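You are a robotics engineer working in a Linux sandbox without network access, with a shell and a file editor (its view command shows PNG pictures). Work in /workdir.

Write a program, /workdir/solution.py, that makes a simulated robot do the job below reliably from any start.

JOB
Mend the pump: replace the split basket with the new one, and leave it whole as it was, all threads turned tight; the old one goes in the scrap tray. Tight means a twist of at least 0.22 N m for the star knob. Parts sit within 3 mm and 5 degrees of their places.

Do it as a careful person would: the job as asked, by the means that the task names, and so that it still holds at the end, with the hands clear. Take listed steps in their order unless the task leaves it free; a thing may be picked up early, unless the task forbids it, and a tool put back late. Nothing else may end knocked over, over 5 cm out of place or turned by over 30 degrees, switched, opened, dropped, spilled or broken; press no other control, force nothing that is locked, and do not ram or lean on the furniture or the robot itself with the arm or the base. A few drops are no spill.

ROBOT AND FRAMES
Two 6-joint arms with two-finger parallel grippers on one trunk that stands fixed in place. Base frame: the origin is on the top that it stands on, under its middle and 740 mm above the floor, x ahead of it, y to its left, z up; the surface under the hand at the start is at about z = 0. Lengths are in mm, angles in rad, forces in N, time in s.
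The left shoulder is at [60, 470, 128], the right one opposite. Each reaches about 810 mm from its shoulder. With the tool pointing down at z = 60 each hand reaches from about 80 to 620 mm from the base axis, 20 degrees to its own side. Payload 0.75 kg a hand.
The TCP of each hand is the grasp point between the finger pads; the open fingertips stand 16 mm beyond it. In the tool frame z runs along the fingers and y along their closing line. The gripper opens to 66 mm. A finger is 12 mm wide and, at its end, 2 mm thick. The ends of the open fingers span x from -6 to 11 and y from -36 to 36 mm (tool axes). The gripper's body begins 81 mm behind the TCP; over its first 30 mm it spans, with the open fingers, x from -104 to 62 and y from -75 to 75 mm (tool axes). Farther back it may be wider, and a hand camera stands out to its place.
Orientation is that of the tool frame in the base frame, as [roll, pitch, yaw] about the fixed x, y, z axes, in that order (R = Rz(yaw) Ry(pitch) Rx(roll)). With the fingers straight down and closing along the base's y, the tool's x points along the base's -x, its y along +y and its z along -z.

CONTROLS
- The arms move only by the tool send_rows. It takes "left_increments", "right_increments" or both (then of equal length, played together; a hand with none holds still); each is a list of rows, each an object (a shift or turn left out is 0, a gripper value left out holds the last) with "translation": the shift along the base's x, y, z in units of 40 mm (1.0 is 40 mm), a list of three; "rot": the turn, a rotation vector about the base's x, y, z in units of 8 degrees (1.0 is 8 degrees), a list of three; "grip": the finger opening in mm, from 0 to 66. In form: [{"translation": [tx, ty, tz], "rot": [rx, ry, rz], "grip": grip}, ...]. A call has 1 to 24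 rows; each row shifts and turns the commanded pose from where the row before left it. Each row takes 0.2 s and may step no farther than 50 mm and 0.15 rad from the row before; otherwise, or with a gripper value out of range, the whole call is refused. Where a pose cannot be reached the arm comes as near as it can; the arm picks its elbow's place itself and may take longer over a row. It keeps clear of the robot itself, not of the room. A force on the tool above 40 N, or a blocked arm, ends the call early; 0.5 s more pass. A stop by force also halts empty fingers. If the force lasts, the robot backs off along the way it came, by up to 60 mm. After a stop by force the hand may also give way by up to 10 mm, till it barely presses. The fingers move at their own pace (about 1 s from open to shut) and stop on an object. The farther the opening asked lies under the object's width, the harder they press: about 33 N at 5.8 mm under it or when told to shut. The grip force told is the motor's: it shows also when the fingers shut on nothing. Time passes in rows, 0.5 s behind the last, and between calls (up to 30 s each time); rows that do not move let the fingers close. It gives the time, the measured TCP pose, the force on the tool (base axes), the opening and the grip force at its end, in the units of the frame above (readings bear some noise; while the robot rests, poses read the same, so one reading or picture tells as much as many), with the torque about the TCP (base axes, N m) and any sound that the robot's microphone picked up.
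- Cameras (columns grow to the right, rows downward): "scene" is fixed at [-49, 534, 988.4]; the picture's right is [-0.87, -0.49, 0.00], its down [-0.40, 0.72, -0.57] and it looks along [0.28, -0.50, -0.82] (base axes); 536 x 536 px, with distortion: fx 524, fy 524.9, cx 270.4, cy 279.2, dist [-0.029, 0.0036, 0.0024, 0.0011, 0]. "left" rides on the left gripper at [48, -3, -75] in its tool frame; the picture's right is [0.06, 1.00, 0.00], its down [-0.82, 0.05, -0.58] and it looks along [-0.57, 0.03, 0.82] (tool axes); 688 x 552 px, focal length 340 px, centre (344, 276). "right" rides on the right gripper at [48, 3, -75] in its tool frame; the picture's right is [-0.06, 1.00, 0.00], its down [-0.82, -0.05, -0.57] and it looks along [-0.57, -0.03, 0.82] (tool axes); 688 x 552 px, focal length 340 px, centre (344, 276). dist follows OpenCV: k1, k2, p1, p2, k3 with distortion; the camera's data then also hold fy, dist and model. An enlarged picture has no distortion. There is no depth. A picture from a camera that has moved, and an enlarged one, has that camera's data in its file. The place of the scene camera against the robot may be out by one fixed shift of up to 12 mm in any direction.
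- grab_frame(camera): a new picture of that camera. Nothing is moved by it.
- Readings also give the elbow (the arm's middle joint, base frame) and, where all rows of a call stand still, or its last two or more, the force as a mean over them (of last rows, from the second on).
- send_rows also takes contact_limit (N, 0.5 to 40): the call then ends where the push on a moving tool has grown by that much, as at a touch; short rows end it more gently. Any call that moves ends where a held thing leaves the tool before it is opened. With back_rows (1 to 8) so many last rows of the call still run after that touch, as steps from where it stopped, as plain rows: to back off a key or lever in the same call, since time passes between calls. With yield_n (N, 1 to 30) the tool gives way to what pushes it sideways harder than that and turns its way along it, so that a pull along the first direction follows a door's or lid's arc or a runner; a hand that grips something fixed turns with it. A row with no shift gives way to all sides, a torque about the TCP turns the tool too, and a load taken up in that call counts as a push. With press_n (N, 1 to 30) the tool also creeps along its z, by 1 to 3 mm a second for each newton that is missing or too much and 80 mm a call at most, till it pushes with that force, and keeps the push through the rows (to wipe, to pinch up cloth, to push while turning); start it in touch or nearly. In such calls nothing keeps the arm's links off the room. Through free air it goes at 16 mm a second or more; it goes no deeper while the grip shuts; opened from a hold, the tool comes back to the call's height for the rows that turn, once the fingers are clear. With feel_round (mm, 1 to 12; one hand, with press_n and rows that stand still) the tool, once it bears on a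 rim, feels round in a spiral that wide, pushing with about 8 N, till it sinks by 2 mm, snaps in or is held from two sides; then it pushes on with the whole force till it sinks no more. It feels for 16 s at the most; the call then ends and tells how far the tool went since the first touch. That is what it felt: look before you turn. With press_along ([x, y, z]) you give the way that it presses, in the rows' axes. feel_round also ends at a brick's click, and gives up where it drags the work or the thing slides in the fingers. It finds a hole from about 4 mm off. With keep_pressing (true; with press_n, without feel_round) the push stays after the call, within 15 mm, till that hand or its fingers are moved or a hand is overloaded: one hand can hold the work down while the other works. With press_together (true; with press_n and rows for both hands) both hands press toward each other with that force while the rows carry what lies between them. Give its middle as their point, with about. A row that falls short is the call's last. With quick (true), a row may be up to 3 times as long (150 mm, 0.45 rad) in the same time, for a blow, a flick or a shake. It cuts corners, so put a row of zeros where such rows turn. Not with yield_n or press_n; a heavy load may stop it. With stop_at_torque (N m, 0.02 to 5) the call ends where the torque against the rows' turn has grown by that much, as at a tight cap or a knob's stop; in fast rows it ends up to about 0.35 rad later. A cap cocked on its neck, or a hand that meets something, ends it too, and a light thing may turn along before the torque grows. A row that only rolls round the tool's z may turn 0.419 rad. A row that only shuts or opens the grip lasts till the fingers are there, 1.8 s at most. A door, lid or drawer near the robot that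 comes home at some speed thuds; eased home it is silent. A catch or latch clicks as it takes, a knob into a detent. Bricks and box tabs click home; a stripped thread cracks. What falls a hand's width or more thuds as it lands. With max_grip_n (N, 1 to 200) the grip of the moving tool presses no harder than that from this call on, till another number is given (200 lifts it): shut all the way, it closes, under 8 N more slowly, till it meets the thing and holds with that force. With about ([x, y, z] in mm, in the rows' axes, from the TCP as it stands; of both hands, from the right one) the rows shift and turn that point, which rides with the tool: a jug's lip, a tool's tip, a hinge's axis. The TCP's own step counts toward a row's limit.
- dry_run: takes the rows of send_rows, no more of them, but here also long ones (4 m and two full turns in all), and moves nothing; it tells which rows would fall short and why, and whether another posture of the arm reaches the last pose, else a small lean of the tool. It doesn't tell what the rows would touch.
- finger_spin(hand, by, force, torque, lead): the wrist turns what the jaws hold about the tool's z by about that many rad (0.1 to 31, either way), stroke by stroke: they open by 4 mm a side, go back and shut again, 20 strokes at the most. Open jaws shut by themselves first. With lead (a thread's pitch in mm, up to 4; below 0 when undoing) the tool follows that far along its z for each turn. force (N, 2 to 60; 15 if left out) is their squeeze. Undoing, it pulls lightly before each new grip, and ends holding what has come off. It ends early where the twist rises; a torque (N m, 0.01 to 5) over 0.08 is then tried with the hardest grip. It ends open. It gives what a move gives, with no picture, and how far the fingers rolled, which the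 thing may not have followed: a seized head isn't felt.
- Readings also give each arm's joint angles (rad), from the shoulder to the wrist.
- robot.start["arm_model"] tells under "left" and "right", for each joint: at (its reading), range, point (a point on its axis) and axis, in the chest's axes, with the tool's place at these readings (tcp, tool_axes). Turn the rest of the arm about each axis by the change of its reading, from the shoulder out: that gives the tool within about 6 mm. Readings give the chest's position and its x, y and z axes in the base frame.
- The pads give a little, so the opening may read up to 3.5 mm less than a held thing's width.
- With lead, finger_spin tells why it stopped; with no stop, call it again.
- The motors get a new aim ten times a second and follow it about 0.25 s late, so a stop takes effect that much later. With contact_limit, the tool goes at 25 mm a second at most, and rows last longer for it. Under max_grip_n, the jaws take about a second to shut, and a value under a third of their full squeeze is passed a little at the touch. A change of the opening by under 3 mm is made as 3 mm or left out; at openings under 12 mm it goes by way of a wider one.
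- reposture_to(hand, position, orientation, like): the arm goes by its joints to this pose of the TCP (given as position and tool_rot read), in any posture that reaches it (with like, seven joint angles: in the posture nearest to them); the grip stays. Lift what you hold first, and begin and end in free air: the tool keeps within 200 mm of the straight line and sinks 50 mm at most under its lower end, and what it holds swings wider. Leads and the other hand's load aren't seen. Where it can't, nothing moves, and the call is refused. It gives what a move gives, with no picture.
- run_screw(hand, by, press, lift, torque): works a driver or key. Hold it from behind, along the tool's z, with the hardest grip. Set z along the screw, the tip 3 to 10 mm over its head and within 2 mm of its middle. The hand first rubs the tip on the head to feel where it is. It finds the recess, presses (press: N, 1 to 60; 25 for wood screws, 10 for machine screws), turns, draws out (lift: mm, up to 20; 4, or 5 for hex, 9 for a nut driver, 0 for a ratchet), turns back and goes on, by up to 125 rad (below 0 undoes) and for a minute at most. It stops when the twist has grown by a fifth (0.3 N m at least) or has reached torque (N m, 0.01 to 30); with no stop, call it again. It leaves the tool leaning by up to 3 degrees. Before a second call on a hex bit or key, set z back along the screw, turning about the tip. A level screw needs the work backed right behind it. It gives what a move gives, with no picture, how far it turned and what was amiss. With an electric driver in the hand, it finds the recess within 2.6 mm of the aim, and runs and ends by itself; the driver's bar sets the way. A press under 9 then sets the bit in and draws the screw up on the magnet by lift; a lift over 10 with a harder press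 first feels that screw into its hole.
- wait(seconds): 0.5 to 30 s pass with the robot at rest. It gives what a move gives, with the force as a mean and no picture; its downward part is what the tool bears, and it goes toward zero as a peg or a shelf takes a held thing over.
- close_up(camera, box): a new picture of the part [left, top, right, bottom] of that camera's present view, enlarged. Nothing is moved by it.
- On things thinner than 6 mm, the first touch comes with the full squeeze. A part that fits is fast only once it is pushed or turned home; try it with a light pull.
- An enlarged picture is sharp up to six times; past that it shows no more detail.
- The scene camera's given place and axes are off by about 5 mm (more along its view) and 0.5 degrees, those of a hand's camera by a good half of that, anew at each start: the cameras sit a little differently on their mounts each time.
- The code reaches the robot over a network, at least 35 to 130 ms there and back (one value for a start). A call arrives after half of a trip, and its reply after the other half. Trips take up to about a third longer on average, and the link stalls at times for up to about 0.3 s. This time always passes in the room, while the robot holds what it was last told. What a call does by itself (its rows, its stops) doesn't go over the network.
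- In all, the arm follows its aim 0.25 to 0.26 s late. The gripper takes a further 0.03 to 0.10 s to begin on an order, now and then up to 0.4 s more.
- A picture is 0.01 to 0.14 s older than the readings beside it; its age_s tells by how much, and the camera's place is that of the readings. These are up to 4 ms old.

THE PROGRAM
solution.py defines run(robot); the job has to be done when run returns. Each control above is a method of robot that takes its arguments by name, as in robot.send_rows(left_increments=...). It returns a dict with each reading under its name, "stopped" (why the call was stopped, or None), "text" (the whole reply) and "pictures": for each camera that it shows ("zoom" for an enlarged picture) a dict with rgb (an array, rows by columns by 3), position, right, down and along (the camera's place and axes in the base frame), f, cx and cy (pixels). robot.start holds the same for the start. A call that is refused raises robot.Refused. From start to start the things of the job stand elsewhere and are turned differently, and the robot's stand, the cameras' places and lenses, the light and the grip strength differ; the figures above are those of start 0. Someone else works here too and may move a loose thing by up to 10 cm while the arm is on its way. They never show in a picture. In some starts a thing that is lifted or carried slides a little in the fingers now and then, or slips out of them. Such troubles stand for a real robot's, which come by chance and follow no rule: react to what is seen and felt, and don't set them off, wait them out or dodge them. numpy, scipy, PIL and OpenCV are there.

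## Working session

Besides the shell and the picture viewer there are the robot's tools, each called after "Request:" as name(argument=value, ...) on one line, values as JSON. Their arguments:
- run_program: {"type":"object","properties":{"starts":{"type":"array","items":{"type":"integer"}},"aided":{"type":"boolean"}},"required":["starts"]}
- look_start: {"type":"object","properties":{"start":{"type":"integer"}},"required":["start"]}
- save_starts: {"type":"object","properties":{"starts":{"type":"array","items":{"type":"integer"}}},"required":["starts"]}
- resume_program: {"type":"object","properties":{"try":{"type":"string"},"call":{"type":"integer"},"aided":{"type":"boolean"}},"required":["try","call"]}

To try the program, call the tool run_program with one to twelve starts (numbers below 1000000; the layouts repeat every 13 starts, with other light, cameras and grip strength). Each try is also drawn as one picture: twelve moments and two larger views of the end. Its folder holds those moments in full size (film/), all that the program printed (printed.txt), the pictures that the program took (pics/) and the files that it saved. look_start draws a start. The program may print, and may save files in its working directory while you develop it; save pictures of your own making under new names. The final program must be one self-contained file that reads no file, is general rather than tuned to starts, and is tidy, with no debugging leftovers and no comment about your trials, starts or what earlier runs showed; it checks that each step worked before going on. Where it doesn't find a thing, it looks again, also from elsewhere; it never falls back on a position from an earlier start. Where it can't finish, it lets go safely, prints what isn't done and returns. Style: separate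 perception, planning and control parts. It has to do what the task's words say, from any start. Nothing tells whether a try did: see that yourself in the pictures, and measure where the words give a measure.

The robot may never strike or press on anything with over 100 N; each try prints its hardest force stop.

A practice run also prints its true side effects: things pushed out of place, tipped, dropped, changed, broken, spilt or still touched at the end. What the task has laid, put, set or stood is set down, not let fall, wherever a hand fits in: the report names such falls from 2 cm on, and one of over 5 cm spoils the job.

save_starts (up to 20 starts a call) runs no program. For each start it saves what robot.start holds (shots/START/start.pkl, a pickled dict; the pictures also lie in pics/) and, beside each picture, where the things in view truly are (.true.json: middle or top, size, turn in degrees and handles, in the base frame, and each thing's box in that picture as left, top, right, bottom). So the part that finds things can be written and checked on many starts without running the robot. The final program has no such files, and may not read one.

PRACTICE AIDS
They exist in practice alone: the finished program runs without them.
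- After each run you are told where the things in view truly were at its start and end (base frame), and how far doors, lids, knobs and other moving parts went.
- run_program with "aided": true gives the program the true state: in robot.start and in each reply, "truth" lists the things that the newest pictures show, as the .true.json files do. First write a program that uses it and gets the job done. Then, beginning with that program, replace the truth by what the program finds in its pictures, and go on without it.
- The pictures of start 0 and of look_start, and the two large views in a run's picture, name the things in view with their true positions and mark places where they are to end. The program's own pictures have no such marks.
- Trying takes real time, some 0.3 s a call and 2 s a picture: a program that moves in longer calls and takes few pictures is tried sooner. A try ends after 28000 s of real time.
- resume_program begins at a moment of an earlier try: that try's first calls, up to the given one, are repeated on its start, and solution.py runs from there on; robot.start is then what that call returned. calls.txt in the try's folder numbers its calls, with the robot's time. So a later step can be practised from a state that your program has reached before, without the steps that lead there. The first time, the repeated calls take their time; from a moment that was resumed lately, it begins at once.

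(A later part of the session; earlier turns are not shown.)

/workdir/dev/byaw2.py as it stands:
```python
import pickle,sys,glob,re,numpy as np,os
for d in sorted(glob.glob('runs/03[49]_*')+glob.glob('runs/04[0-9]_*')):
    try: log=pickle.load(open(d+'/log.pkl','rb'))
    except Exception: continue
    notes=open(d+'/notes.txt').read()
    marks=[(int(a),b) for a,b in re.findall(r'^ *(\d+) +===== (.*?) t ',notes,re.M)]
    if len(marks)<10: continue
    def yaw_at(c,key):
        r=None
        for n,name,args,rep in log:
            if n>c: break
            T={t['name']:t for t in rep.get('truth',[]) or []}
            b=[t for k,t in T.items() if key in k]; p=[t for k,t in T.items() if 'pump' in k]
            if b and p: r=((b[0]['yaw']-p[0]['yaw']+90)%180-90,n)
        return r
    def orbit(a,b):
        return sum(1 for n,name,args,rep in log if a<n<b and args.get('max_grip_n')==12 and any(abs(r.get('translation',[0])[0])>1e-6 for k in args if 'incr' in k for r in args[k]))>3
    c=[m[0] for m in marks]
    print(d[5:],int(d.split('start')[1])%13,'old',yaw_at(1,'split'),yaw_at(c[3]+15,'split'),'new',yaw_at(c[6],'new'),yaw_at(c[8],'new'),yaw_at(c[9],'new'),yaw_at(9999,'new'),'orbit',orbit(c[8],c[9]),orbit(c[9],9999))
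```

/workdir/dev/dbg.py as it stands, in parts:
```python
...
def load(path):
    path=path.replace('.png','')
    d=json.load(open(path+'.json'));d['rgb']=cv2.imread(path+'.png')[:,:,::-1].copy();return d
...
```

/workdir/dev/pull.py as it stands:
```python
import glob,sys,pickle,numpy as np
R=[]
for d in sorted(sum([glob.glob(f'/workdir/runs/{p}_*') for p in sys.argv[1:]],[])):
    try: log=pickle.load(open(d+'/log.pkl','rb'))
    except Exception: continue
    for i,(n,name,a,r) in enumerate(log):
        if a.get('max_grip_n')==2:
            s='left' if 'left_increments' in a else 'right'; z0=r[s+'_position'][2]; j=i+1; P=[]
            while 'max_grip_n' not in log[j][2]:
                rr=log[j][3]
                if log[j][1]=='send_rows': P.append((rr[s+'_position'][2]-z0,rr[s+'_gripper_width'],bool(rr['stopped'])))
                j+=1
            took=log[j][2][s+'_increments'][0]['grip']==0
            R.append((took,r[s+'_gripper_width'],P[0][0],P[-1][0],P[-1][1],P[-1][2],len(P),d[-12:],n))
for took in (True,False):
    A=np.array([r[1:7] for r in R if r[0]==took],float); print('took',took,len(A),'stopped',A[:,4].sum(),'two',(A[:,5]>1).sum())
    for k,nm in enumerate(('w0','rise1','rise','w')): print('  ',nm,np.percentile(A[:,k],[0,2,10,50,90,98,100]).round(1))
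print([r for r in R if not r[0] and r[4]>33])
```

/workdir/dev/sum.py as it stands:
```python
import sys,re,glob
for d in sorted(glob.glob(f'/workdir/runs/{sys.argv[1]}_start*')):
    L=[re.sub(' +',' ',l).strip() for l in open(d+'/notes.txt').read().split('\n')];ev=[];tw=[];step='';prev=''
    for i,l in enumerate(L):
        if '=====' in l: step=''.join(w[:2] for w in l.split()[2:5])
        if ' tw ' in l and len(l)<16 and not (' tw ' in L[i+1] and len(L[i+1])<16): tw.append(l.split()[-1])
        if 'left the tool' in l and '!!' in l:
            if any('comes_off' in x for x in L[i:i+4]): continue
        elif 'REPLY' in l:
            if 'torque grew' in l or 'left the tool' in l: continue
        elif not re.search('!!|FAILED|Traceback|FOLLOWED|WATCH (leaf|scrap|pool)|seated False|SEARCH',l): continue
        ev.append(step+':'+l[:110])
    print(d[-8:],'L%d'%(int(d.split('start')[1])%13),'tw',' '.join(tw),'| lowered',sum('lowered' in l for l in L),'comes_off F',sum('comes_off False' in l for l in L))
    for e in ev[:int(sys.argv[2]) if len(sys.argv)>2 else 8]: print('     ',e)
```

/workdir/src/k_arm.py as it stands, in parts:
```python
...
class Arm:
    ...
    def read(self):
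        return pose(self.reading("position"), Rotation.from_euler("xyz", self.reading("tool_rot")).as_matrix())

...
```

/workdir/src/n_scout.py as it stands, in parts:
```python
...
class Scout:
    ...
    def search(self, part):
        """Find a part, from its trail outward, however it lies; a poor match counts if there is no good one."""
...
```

Request:
run_program(starts=[220,221,222,223,224,225,226,227,228,229,230,231], aided=true)

```text
start 220: the program ran to its end; ended at 1012 s after 539 calls; force stops 0; side effects: none; picture: runs/044_start220/film.png
truly, at the start (base frame, mm): pool pump middle [179.0, 60.0, 117.0], turned -83.0 degrees; new basket middle [376.0, -27.0, 64.0], turned 12.0 degrees; strainer lid middle [170.0, 132.0, 184.0], turned -83.0 degrees; clamp bar middle [170.0, 132.0, 216.0], turned 7.0 degrees; star knob middle [87.0, 122.0, 237.0], turned -83.0 degrees; star knob middle [253.0, 142.0, 237.0], turned -83.0 degrees; split basket middle [170.0, 132.0, 117.0], turned -83.0 degrees; scrap tray top [400.0, 285.0, 4.0], turned -90.0 degrees; scrap tray middle [400.0, 285.0, 18.0], turned -90.0 degrees
truly, at the end (base frame, mm): pool pump middle [179.0, 60.0, 117.0], turned -83.0 degrees; new basket middle [171.0, 131.0, 117.0], turned 97.0 degrees; strainer lid middle [170.0, 131.0, 184.0], turned -83.0 degrees; clamp bar middle [170.0, 133.0, 216.0], turned 7.0 degrees; star knob middle [87.0, 123.0, 237.0], turned 57.0 degrees; star knob middle [254.0, 142.0, 237.0], turned -82.0 degrees; split basket middle [388.0, 286.0, 68.0], turned -89.0 degrees; scrap tray top [400.0, 285.0, 4.0], turned -90.0 degrees; scrap tray middle [400.0, 285.0, 18.0], turned -90.0 degrees; leaflet middle [650.0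, 365.0, 133.0], turned -85.0 degrees
truly, parts that move: garden sliding door slides from 0 (shut) to 1250 (open) mm: 1250 at the start, 1250 to 1250 on the way, 1250 at the end
real 1012 steps left 0

start 221: the program ran to its end; ended at 1833 s after 673 calls; force stops 0; side effects: none; picture: runs/044_start221/film.png
truly, at the start (base frame, mm): pool pump middle [240.0, -79.0, 117.0], turned -102.0 degrees; new basket middle [305.0, -381.0, 64.0], turned -6.0 degrees; strainer lid middle [255.0, -8.0, 184.0], turned -102.0 degrees; clamp bar middle [255.0, -8.0, 216.0], turned -12.0 degrees; star knob middle [173.0, 10.0, 237.0], turned -102.0 degrees; star knob middle [337.0, -25.0, 237.0], turned -102.0 degrees; split basket middle [255.0, -8.0, 117.0], turned -102.0 degrees; scrap tray top [300.0, 235.0, 4.0], turned -90.0 degrees; garden sliding door middle [467.0, 813.0, 394.0], slid to 1250.0 (shut 0.0, open 1250.0); scrap tray middle [300.0, 235.0, 18.0], turned -90.0 degrees; leaflet middle [529.0, 191.0, 133.0], turned -92.0 degrees
truly, at the end (base frame, mm): pool pump middle [239.0, -79.0, 117.0], turned -102.0 degrees; new basket middle [253.0, -7.0, 117.0], turned 78.0 degrees; strainer lid middle [253.0, -7.0, 184.0], turned -102.0 degrees; clamp bar middle [253.0, -6.0, 216.0], turned -12.0 degrees; star knob middle [172.0, 10.0, 237.0], turned -82.0 degrees; star knob middle [336.0, -25.0, 237.0], turned -123.0 degrees; split basket middle [301.0, 237.0, 68.0], turned -44.0 degrees; garden sliding door middle [467.0, 813.0, 394.0], slid to 1250.0 (shut 0.0, open 1250.0); scrap tray middle [300.0, 235.0, 18.0], turned -90.0 degrees; leaflet middle [529.0, 191.0, 133.0], turned -92.0 degrees
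truly, parts that move: garden sliding door slides from 0 (shut) to 1250 (open) mm: 1250 at the start, 1250 to 1250 on the way, 1250 at the end
real 1768 steps left 0

start 222: the program ran to its end; ended at 1158 s after 563 calls; force stops 0; side effects: none; picture: runs/044_start222/film.png
truly, at the start (base frame, mm): pool pump middle [179.0, 27.0, 117.0], turned -92.0 degrees; new basket middle [367.0, -331.0, 64.0], turned -114.0 degrees; strainer lid middle [183.0, 100.0, 184.0], turned -92.0 degrees; clamp bar middle [183.0, 100.0, 216.0], turned -2.0 degrees; star knob middle [99.0, 103.0, 237.0], turned -92.0 degrees; star knob middle [266.0, 96.0, 237.0], turned -92.0 degrees; split basket middle [183.0, 100.0, 117.0], turned -92.0 degrees; scrap tray top [420.0, -12.0, 4.0], turned 120.0 degrees; scrap tray middle [420.0, -12.0, 18.0], turned 120.0 degrees
truly, at the end (base frame, mm): pool pump middle [180.0, 27.0, 117.0], turned -93.0 degrees; new basket middle [184.0, 99.0, 117.0], turned -93.0 degrees; strainer lid middle [183.0, 100.0, 184.0], turned -93.0 degrees; clamp bar middle [183.0, 100.0, 216.0], turned -3.0 degrees; star knob middle [100.0, 104.0, 237.0], turned -64.0 degrees; star knob middle [268.0, 96.0, 237.0], turned -76.0 degrees; split basket middle [419.0, -14.0, 68.0], turned -54.0 degrees; scrap tray top [420.0, -12.0, 4.0], turned 120.0 degrees
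truly, parts that move: garden sliding door slides from 0 (shut) to 1250 (open) mm: 1250 at the start, 1250 to 1250 on the way, 1250 at the end
While bringing the clamp bar to the seat: the clamp bar is not where it was.
real 1198 steps left 0

start 223: the program ran to its end; ended at 1918 s after 709 calls; force stops 0; side effects: none; picture: runs/044_start223/film.png
truly, at the start (base frame, mm): pool pump middle [328.0, -125.0, 117.0], turned -146.0 degrees; new basket middle [263.0, -365.0, 64.0], turned 88.0 degrees; strainer lid middle [388.0, -84.0, 184.0], turned -146.0 degrees; clamp bar middle [388.0, -84.0, 216.0], turned -56.0 degrees; star knob middle [341.0, -14.0, 237.0], turned -146.0 degrees; star knob middle [436.0, -153.0, 237.0], turned -146.0 degrees; split basket middle [388.0, -84.0, 117.0], turned -146.0 degrees; scrap tray top [400.0, 185.0, 4.0], turned -90.0 degrees; garden sliding door middle [567.0, 763.0, 394.0], slid to 1250.0 (shut 0.0, open 1250.0); leaflet middle [612.0, 310.0, 133.0], turned -92.0 degrees; scrap tray middle [400.0, 185.0, 18.0], turned -90.0 degrees
truly, at the end (base frame, mm): pool pump middle [328.0, -126.0, 117.0], turned -146.0 degrees; new basket middle [388.0, -84.0, 117.0], turned 35.0 degrees; strainer lid middle [388.0, -84.0, 184.0], turned -145.0 degrees; clamp bar middle [389.0, -85.0, 216.0], turned -56.0 degrees; star knob middle [341.0, -15.0, 237.0], turned -134.0 degrees; star knob middle [436.0, -154.0, 237.0], turned -145.0 degrees; split basket middle [392.0, 187.0, 68.0], turned -132.0 degrees; scrap tray top [400.0, 185.0, 4.0], turned -90.0 degrees; garden sliding door middle [567.0, 763.0, 394.0], slid to 1250.0 (shut 0.0, open 1250.0); leaflet middle [612.0, 310.0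, 133.0], turned -92.0 degrees
truly, parts that move: garden sliding door slides from 0 (shut) to 1250 (open) mm: 1250 at the start, 1250 to 1250 on the way, 1250 at the end
While bringing the strainer lid to the seat: stopped in row 7 (right hand): the held thing left the tool; the commanded pose is now the measured one.
real 1822 steps left 0

start 224: the program ran to its end; ended at 1360 s after 640 calls; force stops 0; side effects: none; picture: runs/044_start224/film.png
truly, at the start (base frame, mm): pool pump middle [199.0, -110.0, 117.0], turned -98.0 degrees; new basket middle [459.0, -138.0, 64.0], turned 78.0 degrees; strainer lid middle [209.0, -38.0, 184.0], turned -98.0 degrees; clamp bar middle [209.0, -38.0, 216.0], turned -8.0 degrees; star knob middle [126.0, -27.0, 237.0], turned -98.0 degrees; star knob middle [292.0, -49.0, 237.0], turned -98.0 degrees; split basket middle [209.0, -38.0, 117.0], turned -98.0 degrees; scrap tray top [431.0, 130.0, 4.0], turned 73.0 degrees; leaflet middle [644.0, 360.0, 133.0], turned -91.0 degrees
truly, at the end (base frame, mm): pool pump middle [199.0, -111.0, 117.0], turned -97.0 degrees; new basket middle [207.0, -39.0, 117.0], turned 77.0 degrees; strainer lid middle [209.0, -38.0, 184.0], turned -98.0 degrees; clamp bar middle [208.0, -38.0, 216.0], turned -8.0 degrees; star knob middle [125.0, -28.0, 237.0], turned -123.0 degrees; star knob middle [291.0, -49.0, 237.0], turned -123.0 degrees; split basket middle [433.0, 128.0, 68.0], turned -43.0 degrees; leaflet middle [644.0, 360.0, 133.0], turned -91.0 degrees
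real 1302 steps left 0

start 225: the program ran to its end; ended at 1435 s after 635 calls; force stops 0; side effects: none; picture: runs/044_start225/film.png
truly, at the start (base frame, mm): pool pump middle [236.0, -118.0, 117.0], turned -82.0 degrees; new basket middle [340.0, -390.0, 64.0], turned -94.0 degrees; strainer lid middle [226.0, -46.0, 184.0], turned -82.0 degrees; clamp bar middle [226.0, -46.0, 216.0], turned 8.0 degrees; star knob middle [143.0, -57.0, 237.0], turned -82.0 degrees; star knob middle [310.0, -35.0, 237.0], turned -82.0 degrees; split basket middle [226.0, -46.0, 117.0], turned -82.0 degrees; scrap tray top [400.0, 185.0, 4.0], turned -90.0 degrees; garden sliding door middle [567.0, 763.0, 394.0], slid to 1250.0 (shut 0.0, open 1250.0); leaflet middle [617.0, 316.0, 133.0], turned -88.0 degrees; scrap tray middle [400.0, 185.0, 18.0], turned -90.0 degrees
truly, at the end (base frame, mm): pool pump middle [232.0, -120.0, 117.0], turned -81.0 degrees; new basket middle [221.0, -47.0, 117.0], turned 99.0 degrees; strainer lid middle [221.0, -47.0, 184.0], turned -81.0 degrees; clamp bar middle [221.0, -47.0, 216.0], turned 9.0 degrees; star knob middle [138.0, -61.0, 237.0], turned -58.0 degrees; star knob middle [304.0, -35.0, 237.0], turned -71.0 degrees; split basket middle [402.0, 187.0, 68.0], turned -40.0 degrees; scrap tray top [400.0, 185.0, 4.0], turned -90.0 degrees; garden sliding door middle [567.0, 763.0, 394.0], slid to 1250.0 (shut 0.0, open 1250.0); leaflet middle [617.0, 316.0, 133.0], turned -88.0 degrees
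truly, parts that move: garden sliding door slides from 0 (shut) to 1250 (open) mm: 1250 at the start, 1250 to 1250 on the way, 1250 at the end
real 1351 steps left 0

start 226: the program ran to its end; ended at 1570 s after 664 calls; force stops 0; side effects: none; picture: runs/044_start226/film.png
truly, at the start (base frame, mm): pool pump middle [191.0, -97.0, 117.0], turned -85.0 degrees; new basket middle [431.0, -334.0, 64.0], turned -77.0 degrees; strainer lid middle [184.0, -24.0, 184.0], turned -85.0 degrees; clamp bar middle [184.0, -24.0, 216.0], turned 5.0 degrees; star knob middle [101.0, -32.0, 237.0], turned -85.0 degrees; star knob middle [268.0, -16.0, 237.0], turned -85.0 degrees; split basket middle [184.0, -24.0, 117.0], turned -85.0 degrees; scrap tray top [400.0, 185.0, 4.0], turned -90.0 degrees; garden sliding door middle [567.0, 763.0, 394.0], slid to 1250.0 (shut 0.0, open 1250.0); scrap tray middle [400.0, 185.0, 18.0], turned -90.0 degrees
truly, at the end (base frame, mm): pool pump middle [190.0, -97.0, 117.0], turned -84.0 degrees; new basket middle [183.0, -25.0, 117.0], turned 94.0 degrees; strainer lid middle [183.0, -24.0, 184.0], turned 142.0 degrees; clamp bar middle [182.0, -23.0, 216.0], turned 6.0 degrees; star knob middle [100.0, -33.0, 237.0], turned -44.0 degrees; star knob middle [267.0, -16.0, 237.0], turned -84.0 degrees; split basket middle [402.0, 185.0, 68.0], turned -41.0 degrees; garden sliding door middle [567.0, 763.0, 394.0], slid to 1250.0 (shut 0.0, open 1250.0)
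truly, parts that move: garden sliding door slides from 0 (shut) to 1250 (open) mm: 1250 at the start, 1250 to 1250 on the way, 1250 at the end
While bringing the strainer lid to the seat: the strainer lid is not where it was.
real 1569 steps left 0

start 227: the program ran to its end; ended at 1381 s after 609 calls; force stops 0; side effects: none; picture: runs/044_start227/film.png
truly, at the start (base frame, mm): pool pump middle [272.0, -103.0, 117.0], turned -85.0 degrees; new basket middle [339.0, -468.0, 64.0], turned -84.0 degrees; strainer lid middle [265.0, -30.0, 184.0], turned -85.0 degrees; clamp bar middle [265.0, -30.0, 216.0], turned 5.0 degrees; star knob middle [182.0, -38.0, 237.0], turned -85.0 degrees; star knob middle [349.0, -22.0, 237.0], turned -85.0 degrees; split basket middle [265.0, -30.0, 117.0], turned -85.0 degrees; scrap tray top [400.0, 185.0, 4.0], turned -90.0 degrees; garden sliding door middle [567.0, 763.0, 394.0], slid to 1250.0 (shut 0.0, open 1250.0); scrap tray middle [400.0, 185.0, 18.0], turned -90.0 degrees
truly, at the end (base frame, mm): pool pump middle [270.0, -104.0, 117.0], turned -84.0 degrees; new basket middle [264.0, -32.0, 117.0], turned 99.0 degrees; strainer lid middle [263.0, -32.0, 184.0], turned -85.0 degrees; clamp bar middle [264.0, -31.0, 216.0], turned 5.0 degrees; star knob middle [180.0, -39.0, 237.0], turned -64.0 degrees; star knob middle [347.0, -23.0, 237.0], turned -85.0 degrees; split basket middle [398.0, 182.0, 68.0], turned -39.0 degrees; garden sliding door middle [567.0, 763.0, 394.0], slid to 1250.0 (shut 0.0, open 1250.0)
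truly, parts that move: garden sliding door slides from 0 (shut) to 1250 (open) mm: 1250 at the start, 1250 to 1250 on the way, 1250 at the end
real 1331 steps left 0

start 228: the program ran to its end; ended at 1416 s after 610 calls; force stops 0; side effects: none; picture: runs/044_start228/film.png
truly, at the start (base frame, mm): pool pump middle [278.0, -112.0, 117.0], turned -39.0 degrees; new basket middle [382.0, -446.0, 64.0], turned 80.0 degrees; strainer lid middle [222.0, -66.0, 184.0], turned -39.0 degrees; clamp bar middle [222.0, -66.0, 216.0], turned 51.0 degrees; star knob middle [168.0, -131.0, 237.0], turned -39.0 degrees; star knob middle [275.0, -1.0, 237.0], turned -39.0 degrees; split basket middle [222.0, -66.0, 117.0], turned -39.0 degrees; scrap tray top [400.0, 185.0, 4.0], turned -90.0 degrees; garden sliding door middle [567.0, 763.0, 394.0], slid to 1250.0 (shut 0.0, open 1250.0); scrap tray middle [400.0, 185.0, 18.0], turned -90.0 degrees
truly, at the end (base frame, mm): pool pump middle [278.0, -112.0, 117.0], turned -39.0 degrees; new basket middle [221.0, -66.0, 117.0], turned -39.0 degrees; strainer lid middle [220.0, -66.0, 184.0], turned -39.0 degrees; clamp bar middle [220.0, -66.0, 216.0], turned 51.0 degrees; star knob middle [168.0, -131.0, 237.0], turned -42.0 degrees; star knob middle [274.0, -1.0, 237.0], turned -13.0 degrees; split basket middle [397.0, 184.0, 68.0], turned -10.0 degrees; scrap tray top [400.0, 185.0, 4.0], turned -90.0 degrees
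truly, parts that move: garden sliding door slides from 0 (shut) to 1250 (open) mm: 1250 at the start, 1250 to 1250 on the way, 1250 at the end
real 1409 steps left 0

start 229: the program ran to its end; ended at 1911 s after 719 calls; force stops 0; side effects: none; picture: runs/044_start229/film.png
truly, at the start (base frame, mm): pool pump middle [261.0, -70.0, 117.0], turned -90.0 degrees; new basket middle [76.0, -212.0, 64.0], turned 17.0 degrees; strainer lid middle [261.0, 3.0, 184.0], turned -90.0 degrees; clamp bar middle [261.0, 3.0, 216.0], turned 0.0 degrees; star knob middle [177.0, 3.0, 237.0], turned -90.0 degrees; star knob middle [345.0, 3.0, 237.0], turned -90.0 degrees; split basket middle [261.0, 3.0, 117.0], turned -90.0 degrees; scrap tray top [250.0, 235.0, 4.0], turned -90.0 degrees; leaflet middle [463.0, 339.0, 133.0], turned -87.0 degrees; garden sliding door middle [417.0, 813.0, 394.0], slid to 1250.0 (shut 0.0, open 1250.0); scrap tray middle [250.0, 235.0, 18.0], turned -90.0 degrees
truly, at the end (base frame, mm): pool pump middle [261.0, -70.0, 117.0], turned -90.0 degrees; new basket middle [261.0, 4.0, 117.0], turned -91.0 degrees; strainer lid middle [260.0, 3.0, 184.0], turned -86.0 degrees; clamp bar middle [260.0, 3.0, 216.0], turned 0.0 degrees; star knob middle [177.0, 3.0, 237.0], turned -81.0 degrees; star knob middle [345.0, 3.0, 237.0], turned -137.0 degrees; split basket middle [241.0, 232.0, 68.0], turned -82.0 degrees; scrap tray top [250.0, 235.0, 4.0], turned -90.0 degrees; leaflet middle [463.0, 339.0, 133.0], turned -87.0 degrees; garden sliding door middle [417.0, 813.0, 394.0], slid to 1250.0 (shut 0.0, open 1250.0); scrap tray middle [250.0, 235.0, 18.0], turned -90.0 degrees
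truly, parts that move: garden sliding door slides from 0 (shut) to 1250 (open) mm: 1250 at the start, 1250 to 1250 on the way, 1250 at the end
real 1868 steps left 0

start 230: the program ran to its end; ended at 1020 s after 529 calls; force stops 0; side effects: none; picture: runs/044_start230/film.png
truly, at the start (base frame, mm): pool pump middle [186.0, 13.0, 117.0], turned -88.0 degrees; new basket middle [383.0, -212.0, 64.0], turned -4.0 degrees; strainer lid middle [184.0, 86.0, 184.0], turned -88.0 degrees; clamp bar middle [184.0, 86.0, 216.0], turned 2.0 degrees; star knob middle [100.0, 83.0, 237.0], turned -88.0 degrees; star knob middle [268.0, 88.0, 237.0], turned -88.0 degrees; split basket middle [184.0, 86.0, 117.0], turned -88.0 degrees; scrap tray top [400.0, 285.0, 4.0], turned -90.0 degrees; scrap tray middle [400.0, 285.0, 18.0], turned -90.0 degrees
truly, at the end (base frame, mm): pool pump middle [186.0, 13.0, 117.0], turned -89.0 degrees; new basket middle [184.0, 87.0, 117.0], turned -89.0 degrees; strainer lid middle [184.0, 86.0, 184.0], turned -128.0 degrees; clamp bar middle [184.0, 86.0, 216.0], turned 1.0 degrees; star knob middle [100.0, 84.0, 237.0], turned -47.0 degrees; star knob middle [268.0, 88.0, 237.0], turned -74.0 degrees; split basket middle [388.0, 286.0, 68.0], turned -89.0 degrees; scrap tray middle [400.0, 285.0, 18.0], turned -90.0 degrees
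truly, parts that move: garden sliding door slides from 0 (shut) to 1250 (open) mm: 1250 at the start, 1250 to 1250 on the way, 1250 at the end
While bringing the strainer lid to the seat: the strainer lid is not where it was.
real 985 steps left 0

start 231: the program ran to its end; ended at 1411 s after 607 calls; force stops 0; side effects: none; picture: runs/044_start231/film.png
truly, at the start (base frame, mm): pool pump middle [237.0, -148.0, 117.0], turned -63.0 degrees; new basket middle [296.0, -483.0, 64.0], turned -90.0 degrees; strainer lid middle [204.0, -83.0, 184.0], turned -63.0 degrees; clamp bar middle [204.0, -83.0, 216.0], turned 27.0 degrees; star knob middle [129.0, -121.0, 237.0], turned -63.0 degrees; star knob middle [280.0, -46.0, 237.0], turned -63.0 degrees; split basket middle [204.0, -83.0, 117.0], turned -63.0 degrees; scrap tray top [400.0, 185.0, 4.0], turned -90.0 degrees; garden sliding door middle [567.0, 763.0, 394.0], slid to 1250.0 (shut 0.0, open 1250.0); scrap tray middle [400.0, 185.0, 18.0], turned -90.0 degrees; leaflet middle [624.0, 262.0, 133.0], turned -86.0 degrees
truly, at the end (base frame, mm): pool pump middle [237.0, -149.0, 117.0], turned -63.0 degrees; new basket middle [203.0, -83.0, 117.0], turned 114.0 degrees; strainer lid middle [204.0, -83.0, 184.0], turned -63.0 degrees; clamp bar middle [203.0, -84.0, 216.0], turned 26.0 degrees; star knob middle [129.0, -121.0, 237.0], turned -47.0 degrees; star knob middle [279.0, -46.0, 237.0], turned -46.0 degrees; split basket middle [401.0, 185.0, 68.0], turned -40.0 degrees; garden sliding door middle [567.0, 763.0, 394.0], slid to 1250.0 (shut 0.0, open 1250.0); scrap tray middle [400.0, 185.0, 18.0], turned -90.0 degrees
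truly, parts that move: garden sliding door slides from 0 (shut) to 1250 (open) mm: 1250 at the start, 1250 to 1250 on the way, 1250 at the end
While bringing the new basket to the seat: the new basket is not where it was.
real 1398 steps left 0
```

```bash
cd /workdir; python3 dev/sum.py 044 | cut -c1-220; python3 dev/byaw3.py 044; python3 dev/pull.py 044; python3 dev/byaw2.py | grep "^044" | sed 's/\.0//g' | cut -c1-120
```

```text
start220 L12 tw 0.44 0.50 0.28 0.44 0.43 | lowered 11 comes_off F 2
start221 L0 tw 0.47 0.43 | lowered 10 comes_off F 2
start222 L1 tw 0.47 0.49 0.29 0.43 0.44 | lowered 11 comes_off F 2
      clbase:346 !! Mishap see_closely the clamp bar is not where it was
      clbase:348 # SEARCH clamp bar
start223 L2 tw 0.44 0.48 0.42 | lowered 11 comes_off F 2
      stlise:401 !! Mishap send stopped in row 7 (right hand): the held thing left the tool; the commanded pose is now the 
      stlise:407 # SEARCH strainer lid
start224 L3 tw 0.47 0.28 0.42 0.43 | lowered 10 comes_off F 2
start225 L4 tw 0.44 0.50 0.33 0.44 0.42 | lowered 10 comes_off F 2
start226 L5 tw 0.43 0.29 0.42 0.49 | lowered 12 comes_off F 2
      stlise:334 !! Mishap see_closely the strainer lid is not where it was
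      stlise:336 # SEARCH strainer lid
start227 L6 tw 0.44 0.27 0.44 0.44 | lowered 10 comes_off F 2
start228 L7 tw 0.45 0.33 0.44 0.42 | lowered 10 comes_off F 2
start229 L8 tw 0.43 0.34 0.37 0.43 | lowered 10 comes_off F 2
start230 L9 tw 0.44 0.47 0.33 0.46 0.43 | lowered 10 comes_off F 2
      stlise:276 !! Mishap see_closely the strainer lid is not where it was
      stlise:278 # SEARCH strainer lid
start231 L10 tw 0.43 0.42 0.26 0.43 0.44 | lowered 10 comes_off F 2
      nebase:282 !! Mishap see_closely the new basket is not where it was
      nebase:284 # SEARCH new basket
('new', 'orbit', 12, 'slow') 16 pump moved 0 [2]
('new', 'orbit', 200, 'fast') 12 pump moved 0 
('new', 'orbit', 200, 'slow') 1 pump moved 0 
('new', 'orbit', 8, 'fast') 224 pump moved 1 [-6, -3, 4]
('new', 'other', 'open') 0 pump moved 0 [-2]
('new', 'roll', 12, 'slow') 12 pump moved 0 
('new', 'roll', 200, 'fast') 12 pump moved 0 
('new', 'roll', 8, 'fast') 84 pump moved 9 
('old', 'orbit', 20, 'fast') 20 pump moved 0 
('old', 'orbit', 8, 'fast') 236 pump moved 1 
('old', 'orbit', 8, 'slow') 5 pump moved 0 
('old', 'roll', 20, 'fast') 12 pump moved 1 
('old', 'roll', 8, 'fast') 84 pump moved 3 
took True 25 stopped 0.0 two 1
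   w0 [38.4 38.4 38.4 38.8 39.4 39.6 39.6]
   rise1 [20.3 22.2 25.1 26.6 28.  29.1 29.4]
   rise [24.3 24.7 25.3 26.7 28.3 29.1 29.4]
   w [38.4 38.4 38.4 38.8 39.4 39.6 39.6]
took False 24 stopped 24.0 two 0
   w0 [38.2 38.2 38.4 38.6 39.5 39.6 39.6]
   rise1 [23.4 23.4 24.1 25.7 27.  29.1 30.5]
   rise [23.4 23.4 24.1 25.7 27.  29.1 30.5]
   w [ 9.6 12.3 16.8 24.8 27.8 30.2 31.6]
[]
044_start220 12 old (0, 1) (0, 183) new (0, 291) (0, 362) (0, 443) (0, 539) orbit False False
044_start221 0 old (0, 1) (0, 272) new (0, 353) (0, 418) (-1, 540) (0, 673) orbit False False
044_start222 1 old (0, 1) (0, 200) new (0, 310) (0, 386) (0, 467) (0, 563) orbit False False
044_start223 2 old (0, 1) (0, 276) new (0, 389) (0, 480) (1, 590) (1, 709) orbit False False
044_start224 3 old (0, 1) (0, 254) new (0, 341) (0, 411) (-7, 533) (-6, 640) orbit False False
044_start225 4 old (0, 1) (0, 239) new (-1, 327) (-1, 400) (-1, 537) (0, 635) orbit False False
044_start226 5 old (0, 1) (0, 244) new (0, 325) (0, 436) (-1, 550) (-2, 664) orbit False False
044_start227 6 old (0, 1) (0, 244) new (0, 327) (0, 395) (4, 511) (3, 609) orbit False False
044_start228 7 old (0, 1) (0, 237) new (0, 320) (0, 386) (0, 505) (0, 610) orbit False False
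044_start229 8 old (0, 1) (0, 287) new (0, 383) (0, 447) (0, 561) (-1, 719) orbit False False
044_start230 9 old (0, 1) (0, 184) new (-1, 266) (-1, 346) (-1, 433) (0, 529) orbit False False
044_start231 10 old (0, 1) (0, 225) new (-1, 322) (-1, 386) (-3, 508) (-3, 607) orbit False False
```

```bash
cd /workdir && cat > /tmp/b4.py <<'E'
import pickle,sys,glob,re,numpy as np
out=[]
for d in sorted(glob.glob('runs/03[49]_*')+glob.glob('runs/04[0-24]_*')):
    try: log=pickle.load(open(d+'/log.pkl','rb'))
    except Exception: continue
    notes=open(d+'/notes.txt').read()
    c=[int(a) for a in re.findall(r'^ *(\d+) +===== .*? t ',notes,re.M)]
    if len(c)<10 or int(d.split('start')[1])%13 in (1,9,11,12): continue
    def at(k,key):
        r=None
        for n,name,args,rep in log:
            if n>k: break
            T={t['name']:t for t in rep.get('truth',[]) or []}
            b=[t for q,t in T.items() if key in q]; p=[t for q,t in T.items() if 'pump' in q]
            if b and p: r=(np.array(b[0]['centre'][:2])-p[0]['centre'][:2],(b[0]['yaw']-p[0]['yaw']+90)%180-90)
        return r
    o,a,e=at(c[4],'split'),at(c[8],'new'),at(9999,'new')
    out.append((abs(e[1]-a[1]),d[5:],a[0]-o[0],e[0]-o[0]))
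out.sort(key=lambda r:-r[0])
for r in out[:14]: print(*r)
for nm,S in (('drift',[r for r in out if r[0]>=3]),('none',[r for r in out if r[0]<3])):
    print(nm,len(S),np.mean([np.hypot(*r[2]) for r in S]).round(2),np.mean([np.hypot(*r[3]) for r in S]).round(2))
E
python3 /tmp/b4.py
```

```text
27.0 042_start210 [-1.  0.] [ 0. -1.]
19.0 039_start177 [0. 0.] [-1.  1.]
15.0 042_start198 [0. 1.] [0. 0.]
8.0 040_start186 [0. 1.] [-1.  0.]
7.0 034_start143 [0. 1.] [-1. -1.]
6.0 040_start192 [0. 1.] [ 0. -1.]
6.0 044_start224 [1. 1.] [-1. -1.]
5.0 034_start146 [0. 1.] [-1. -2.]
5.0 041_start199 [-1.  1.] [-3.  0.]
5.0 042_start216 [1. 1.] [-1.  0.]
4.0 041_start198 [1. 0.] [-1.  0.]
3.0 039_start174 [0. 1.] [-2. -2.]
3.0 041_start197 [-1.  1.] [ 0. -1.]
3.0 044_start227 [ 0. -1.] [ 1. -1.]
drift 14 1.05 1.41
none 35 0.96 1.2
```

```bash
cd /workdir && cat > /tmp/b5.py <<'E'
import glob,re,pickle,numpy as np,collections
S=collections.defaultdict(list)
for d in sorted(glob.glob('runs/03[49]_*')+glob.glob('runs/04[0-24]_*')):
    L=open(d+'/notes.txt').read().split('\n'); mode=None; pre=None
    log=pickle.load(open(d+'/log.pkl','rb')); Y={}
    for n,name,args,rep in log:
        T={t['name']:t for t in rep.get('truth',[]) or []}
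        b=[t for q,t in T.items() if 'new' in q]
        if b: Y[n]=b[0]['yaw']
    for l in L:
        m=re.search(r'# (screw|unscrew) swing (\S+)',l)
        if m: mode=(m[1],float(m[2])<2)
        m=re.search(r'^ *(\d+) +settled p \[(.*?)\] \[(.*?)\]',l)
        if m: pre=(int(m[1]),[float(x) for x in m[3].split()])
        m=re.search(r'^ *(\d+) +stroke (\S+) -> (\S+) (\w+) z(\S+) p \[(.*?)\] \[(.*?)\] F \[(.*?)\]',l)
        if m and mode and mode[1] and float(m[3])>1.5:
            e=np.array([float(x) for x in m[7].split()]); n=int(m[1])
            dy=abs(Y[n]-Y[pre[0]]) if n in Y and pre[0] in Y else 0
            S[mode[0]].append(np.r_[e[:3]-pre[1][:3],pre[1][2],dy%180])
            if 3<=dy<170: print(d[5:],n,dy,'pre',pre[1][:3],'post',e[:3],m[8])
for k,v in S.items():
    v=np.array(v); print(k,len(v),v[:,:4].mean(0).round(2),v[:,:4].std(0).round(2))
E
python3 /tmp/b5.py
```

```text
034_start146 559 6.0 pre [-0.2, 0.0, 1.2] post [ 0.7 -0.4  1.3] -0.4, -2.5, -0.3
039_start177 503 4.0 pre [0.2, 0.4, 1.6] post [-0.  -0.1  2.6] 3.0, 2.9, -0.4
039_start177 560 30.0 pre [1.0, -0.7, 1.1] post [-0.5  0.   2. ] 1.2, -7.4, 7.8
039_start177 595 8.0 pre [-0.3, 0.2, 2.2] post [-0.3 -0.2  2.9] -1.7, 5.8, 0.0
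040_start186 528 9.0 pre [-0.0, 0.8, -1.6] post [ 0.9 -0.  -3.3] 0.9, -0.7, -1.7
040_start192 427 6.0 pre [-0.0, -0.2, 0.1] post [ 0.5 -0.   1.4] 3.0, 3.8, 6.9
041_start198 521 5.0 pre [0.0, 0.1, 1.0] post [ 0.4 -0.1  1.2] -1.7, -5.8, -8.3
041_start199 439 4.0 pre [-0.0, -0.2, 1.7] post [ 0.2 -0.2  1.8] 2.2, 0.8, -0.7
042_start198 550 5.0 pre [0.7, 0.1, 0.5] post [ 0.5 -0.2  2.3] -0.2, -1.0, -0.9
042_start198 579 19.0 pre [0.9, -0.8, -0.3] post [ 0.1  0.1 -0.1] 0.8, 1.9, -0.1
042_start216 723 6.0 pre [0.1, 0.7, -0.4] post [ 0.8 -1.   0.6] 0.1, -4.5, -0.4
044_start224 484 6.0 pre [0.1, -0.6, 1.5] post [-1.3  0.4 -1. ] 2.3, 5.7, 6.1
044_start226 525 3.0 pre [-0.6, -0.7, 0.6] post [-0.2 -0.1  0.5] 1.3, 2.8, 5.4
044_start227 494 4.0 pre [-0.6, -0.7, 2.2] post [-0.9 -0.   3.1] -1.2, -4.7, -7.3
unscrew 1215 [-0.21  0.11 -0.15 -0.03] [0.95 0.77 1.22 1.41]
screw 1197 [ 0.16 -0.16  0.04  0.06] [1.09 0.69 1.29 1.35]
```

```bash
cd /workdir && cat src/*.py > solution.py && python3 -c "
import ast;ast.parse(open('solution.py').read())" && python3 -m pyflakes solution.py 2>&1 | head; head -30 solution.py; wc -l solution.py
```

```text
python3.13: No module named pyflakes
"""Replaces the split strainer basket of a pool pump.

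Perception fits edge models of the parts to the cameras' pictures and learns on the way how far
each hand truly lies from its readings.  Planning picks the arm, the hold, the place and the route
for each part.  Control takes the pump apart and puts it together again, looking after each step.
"""
import math
from collections import namedtuple
from contextlib import suppress
from copy import copy
from dataclasses import dataclass, field
from functools import lru_cache
from itertools import islice, product

import cv2
import numpy as np
from scipy.sparse.csgraph import dijkstra
from scipy.spatial.transform import Rotation

# =============================================================================
# Geometry.  Poses are 4 x 4 matrices; lengths are in mm, angles in rad.
# =============================================================================

DEG, TURN = math.pi / 180, 2 * math.pi
UP = np.array([0.0, 0.0, 1.0])


def rotation(vector):
    return Rotation.from_rotvec(vector).as_matrix()

2596 solution.py
```

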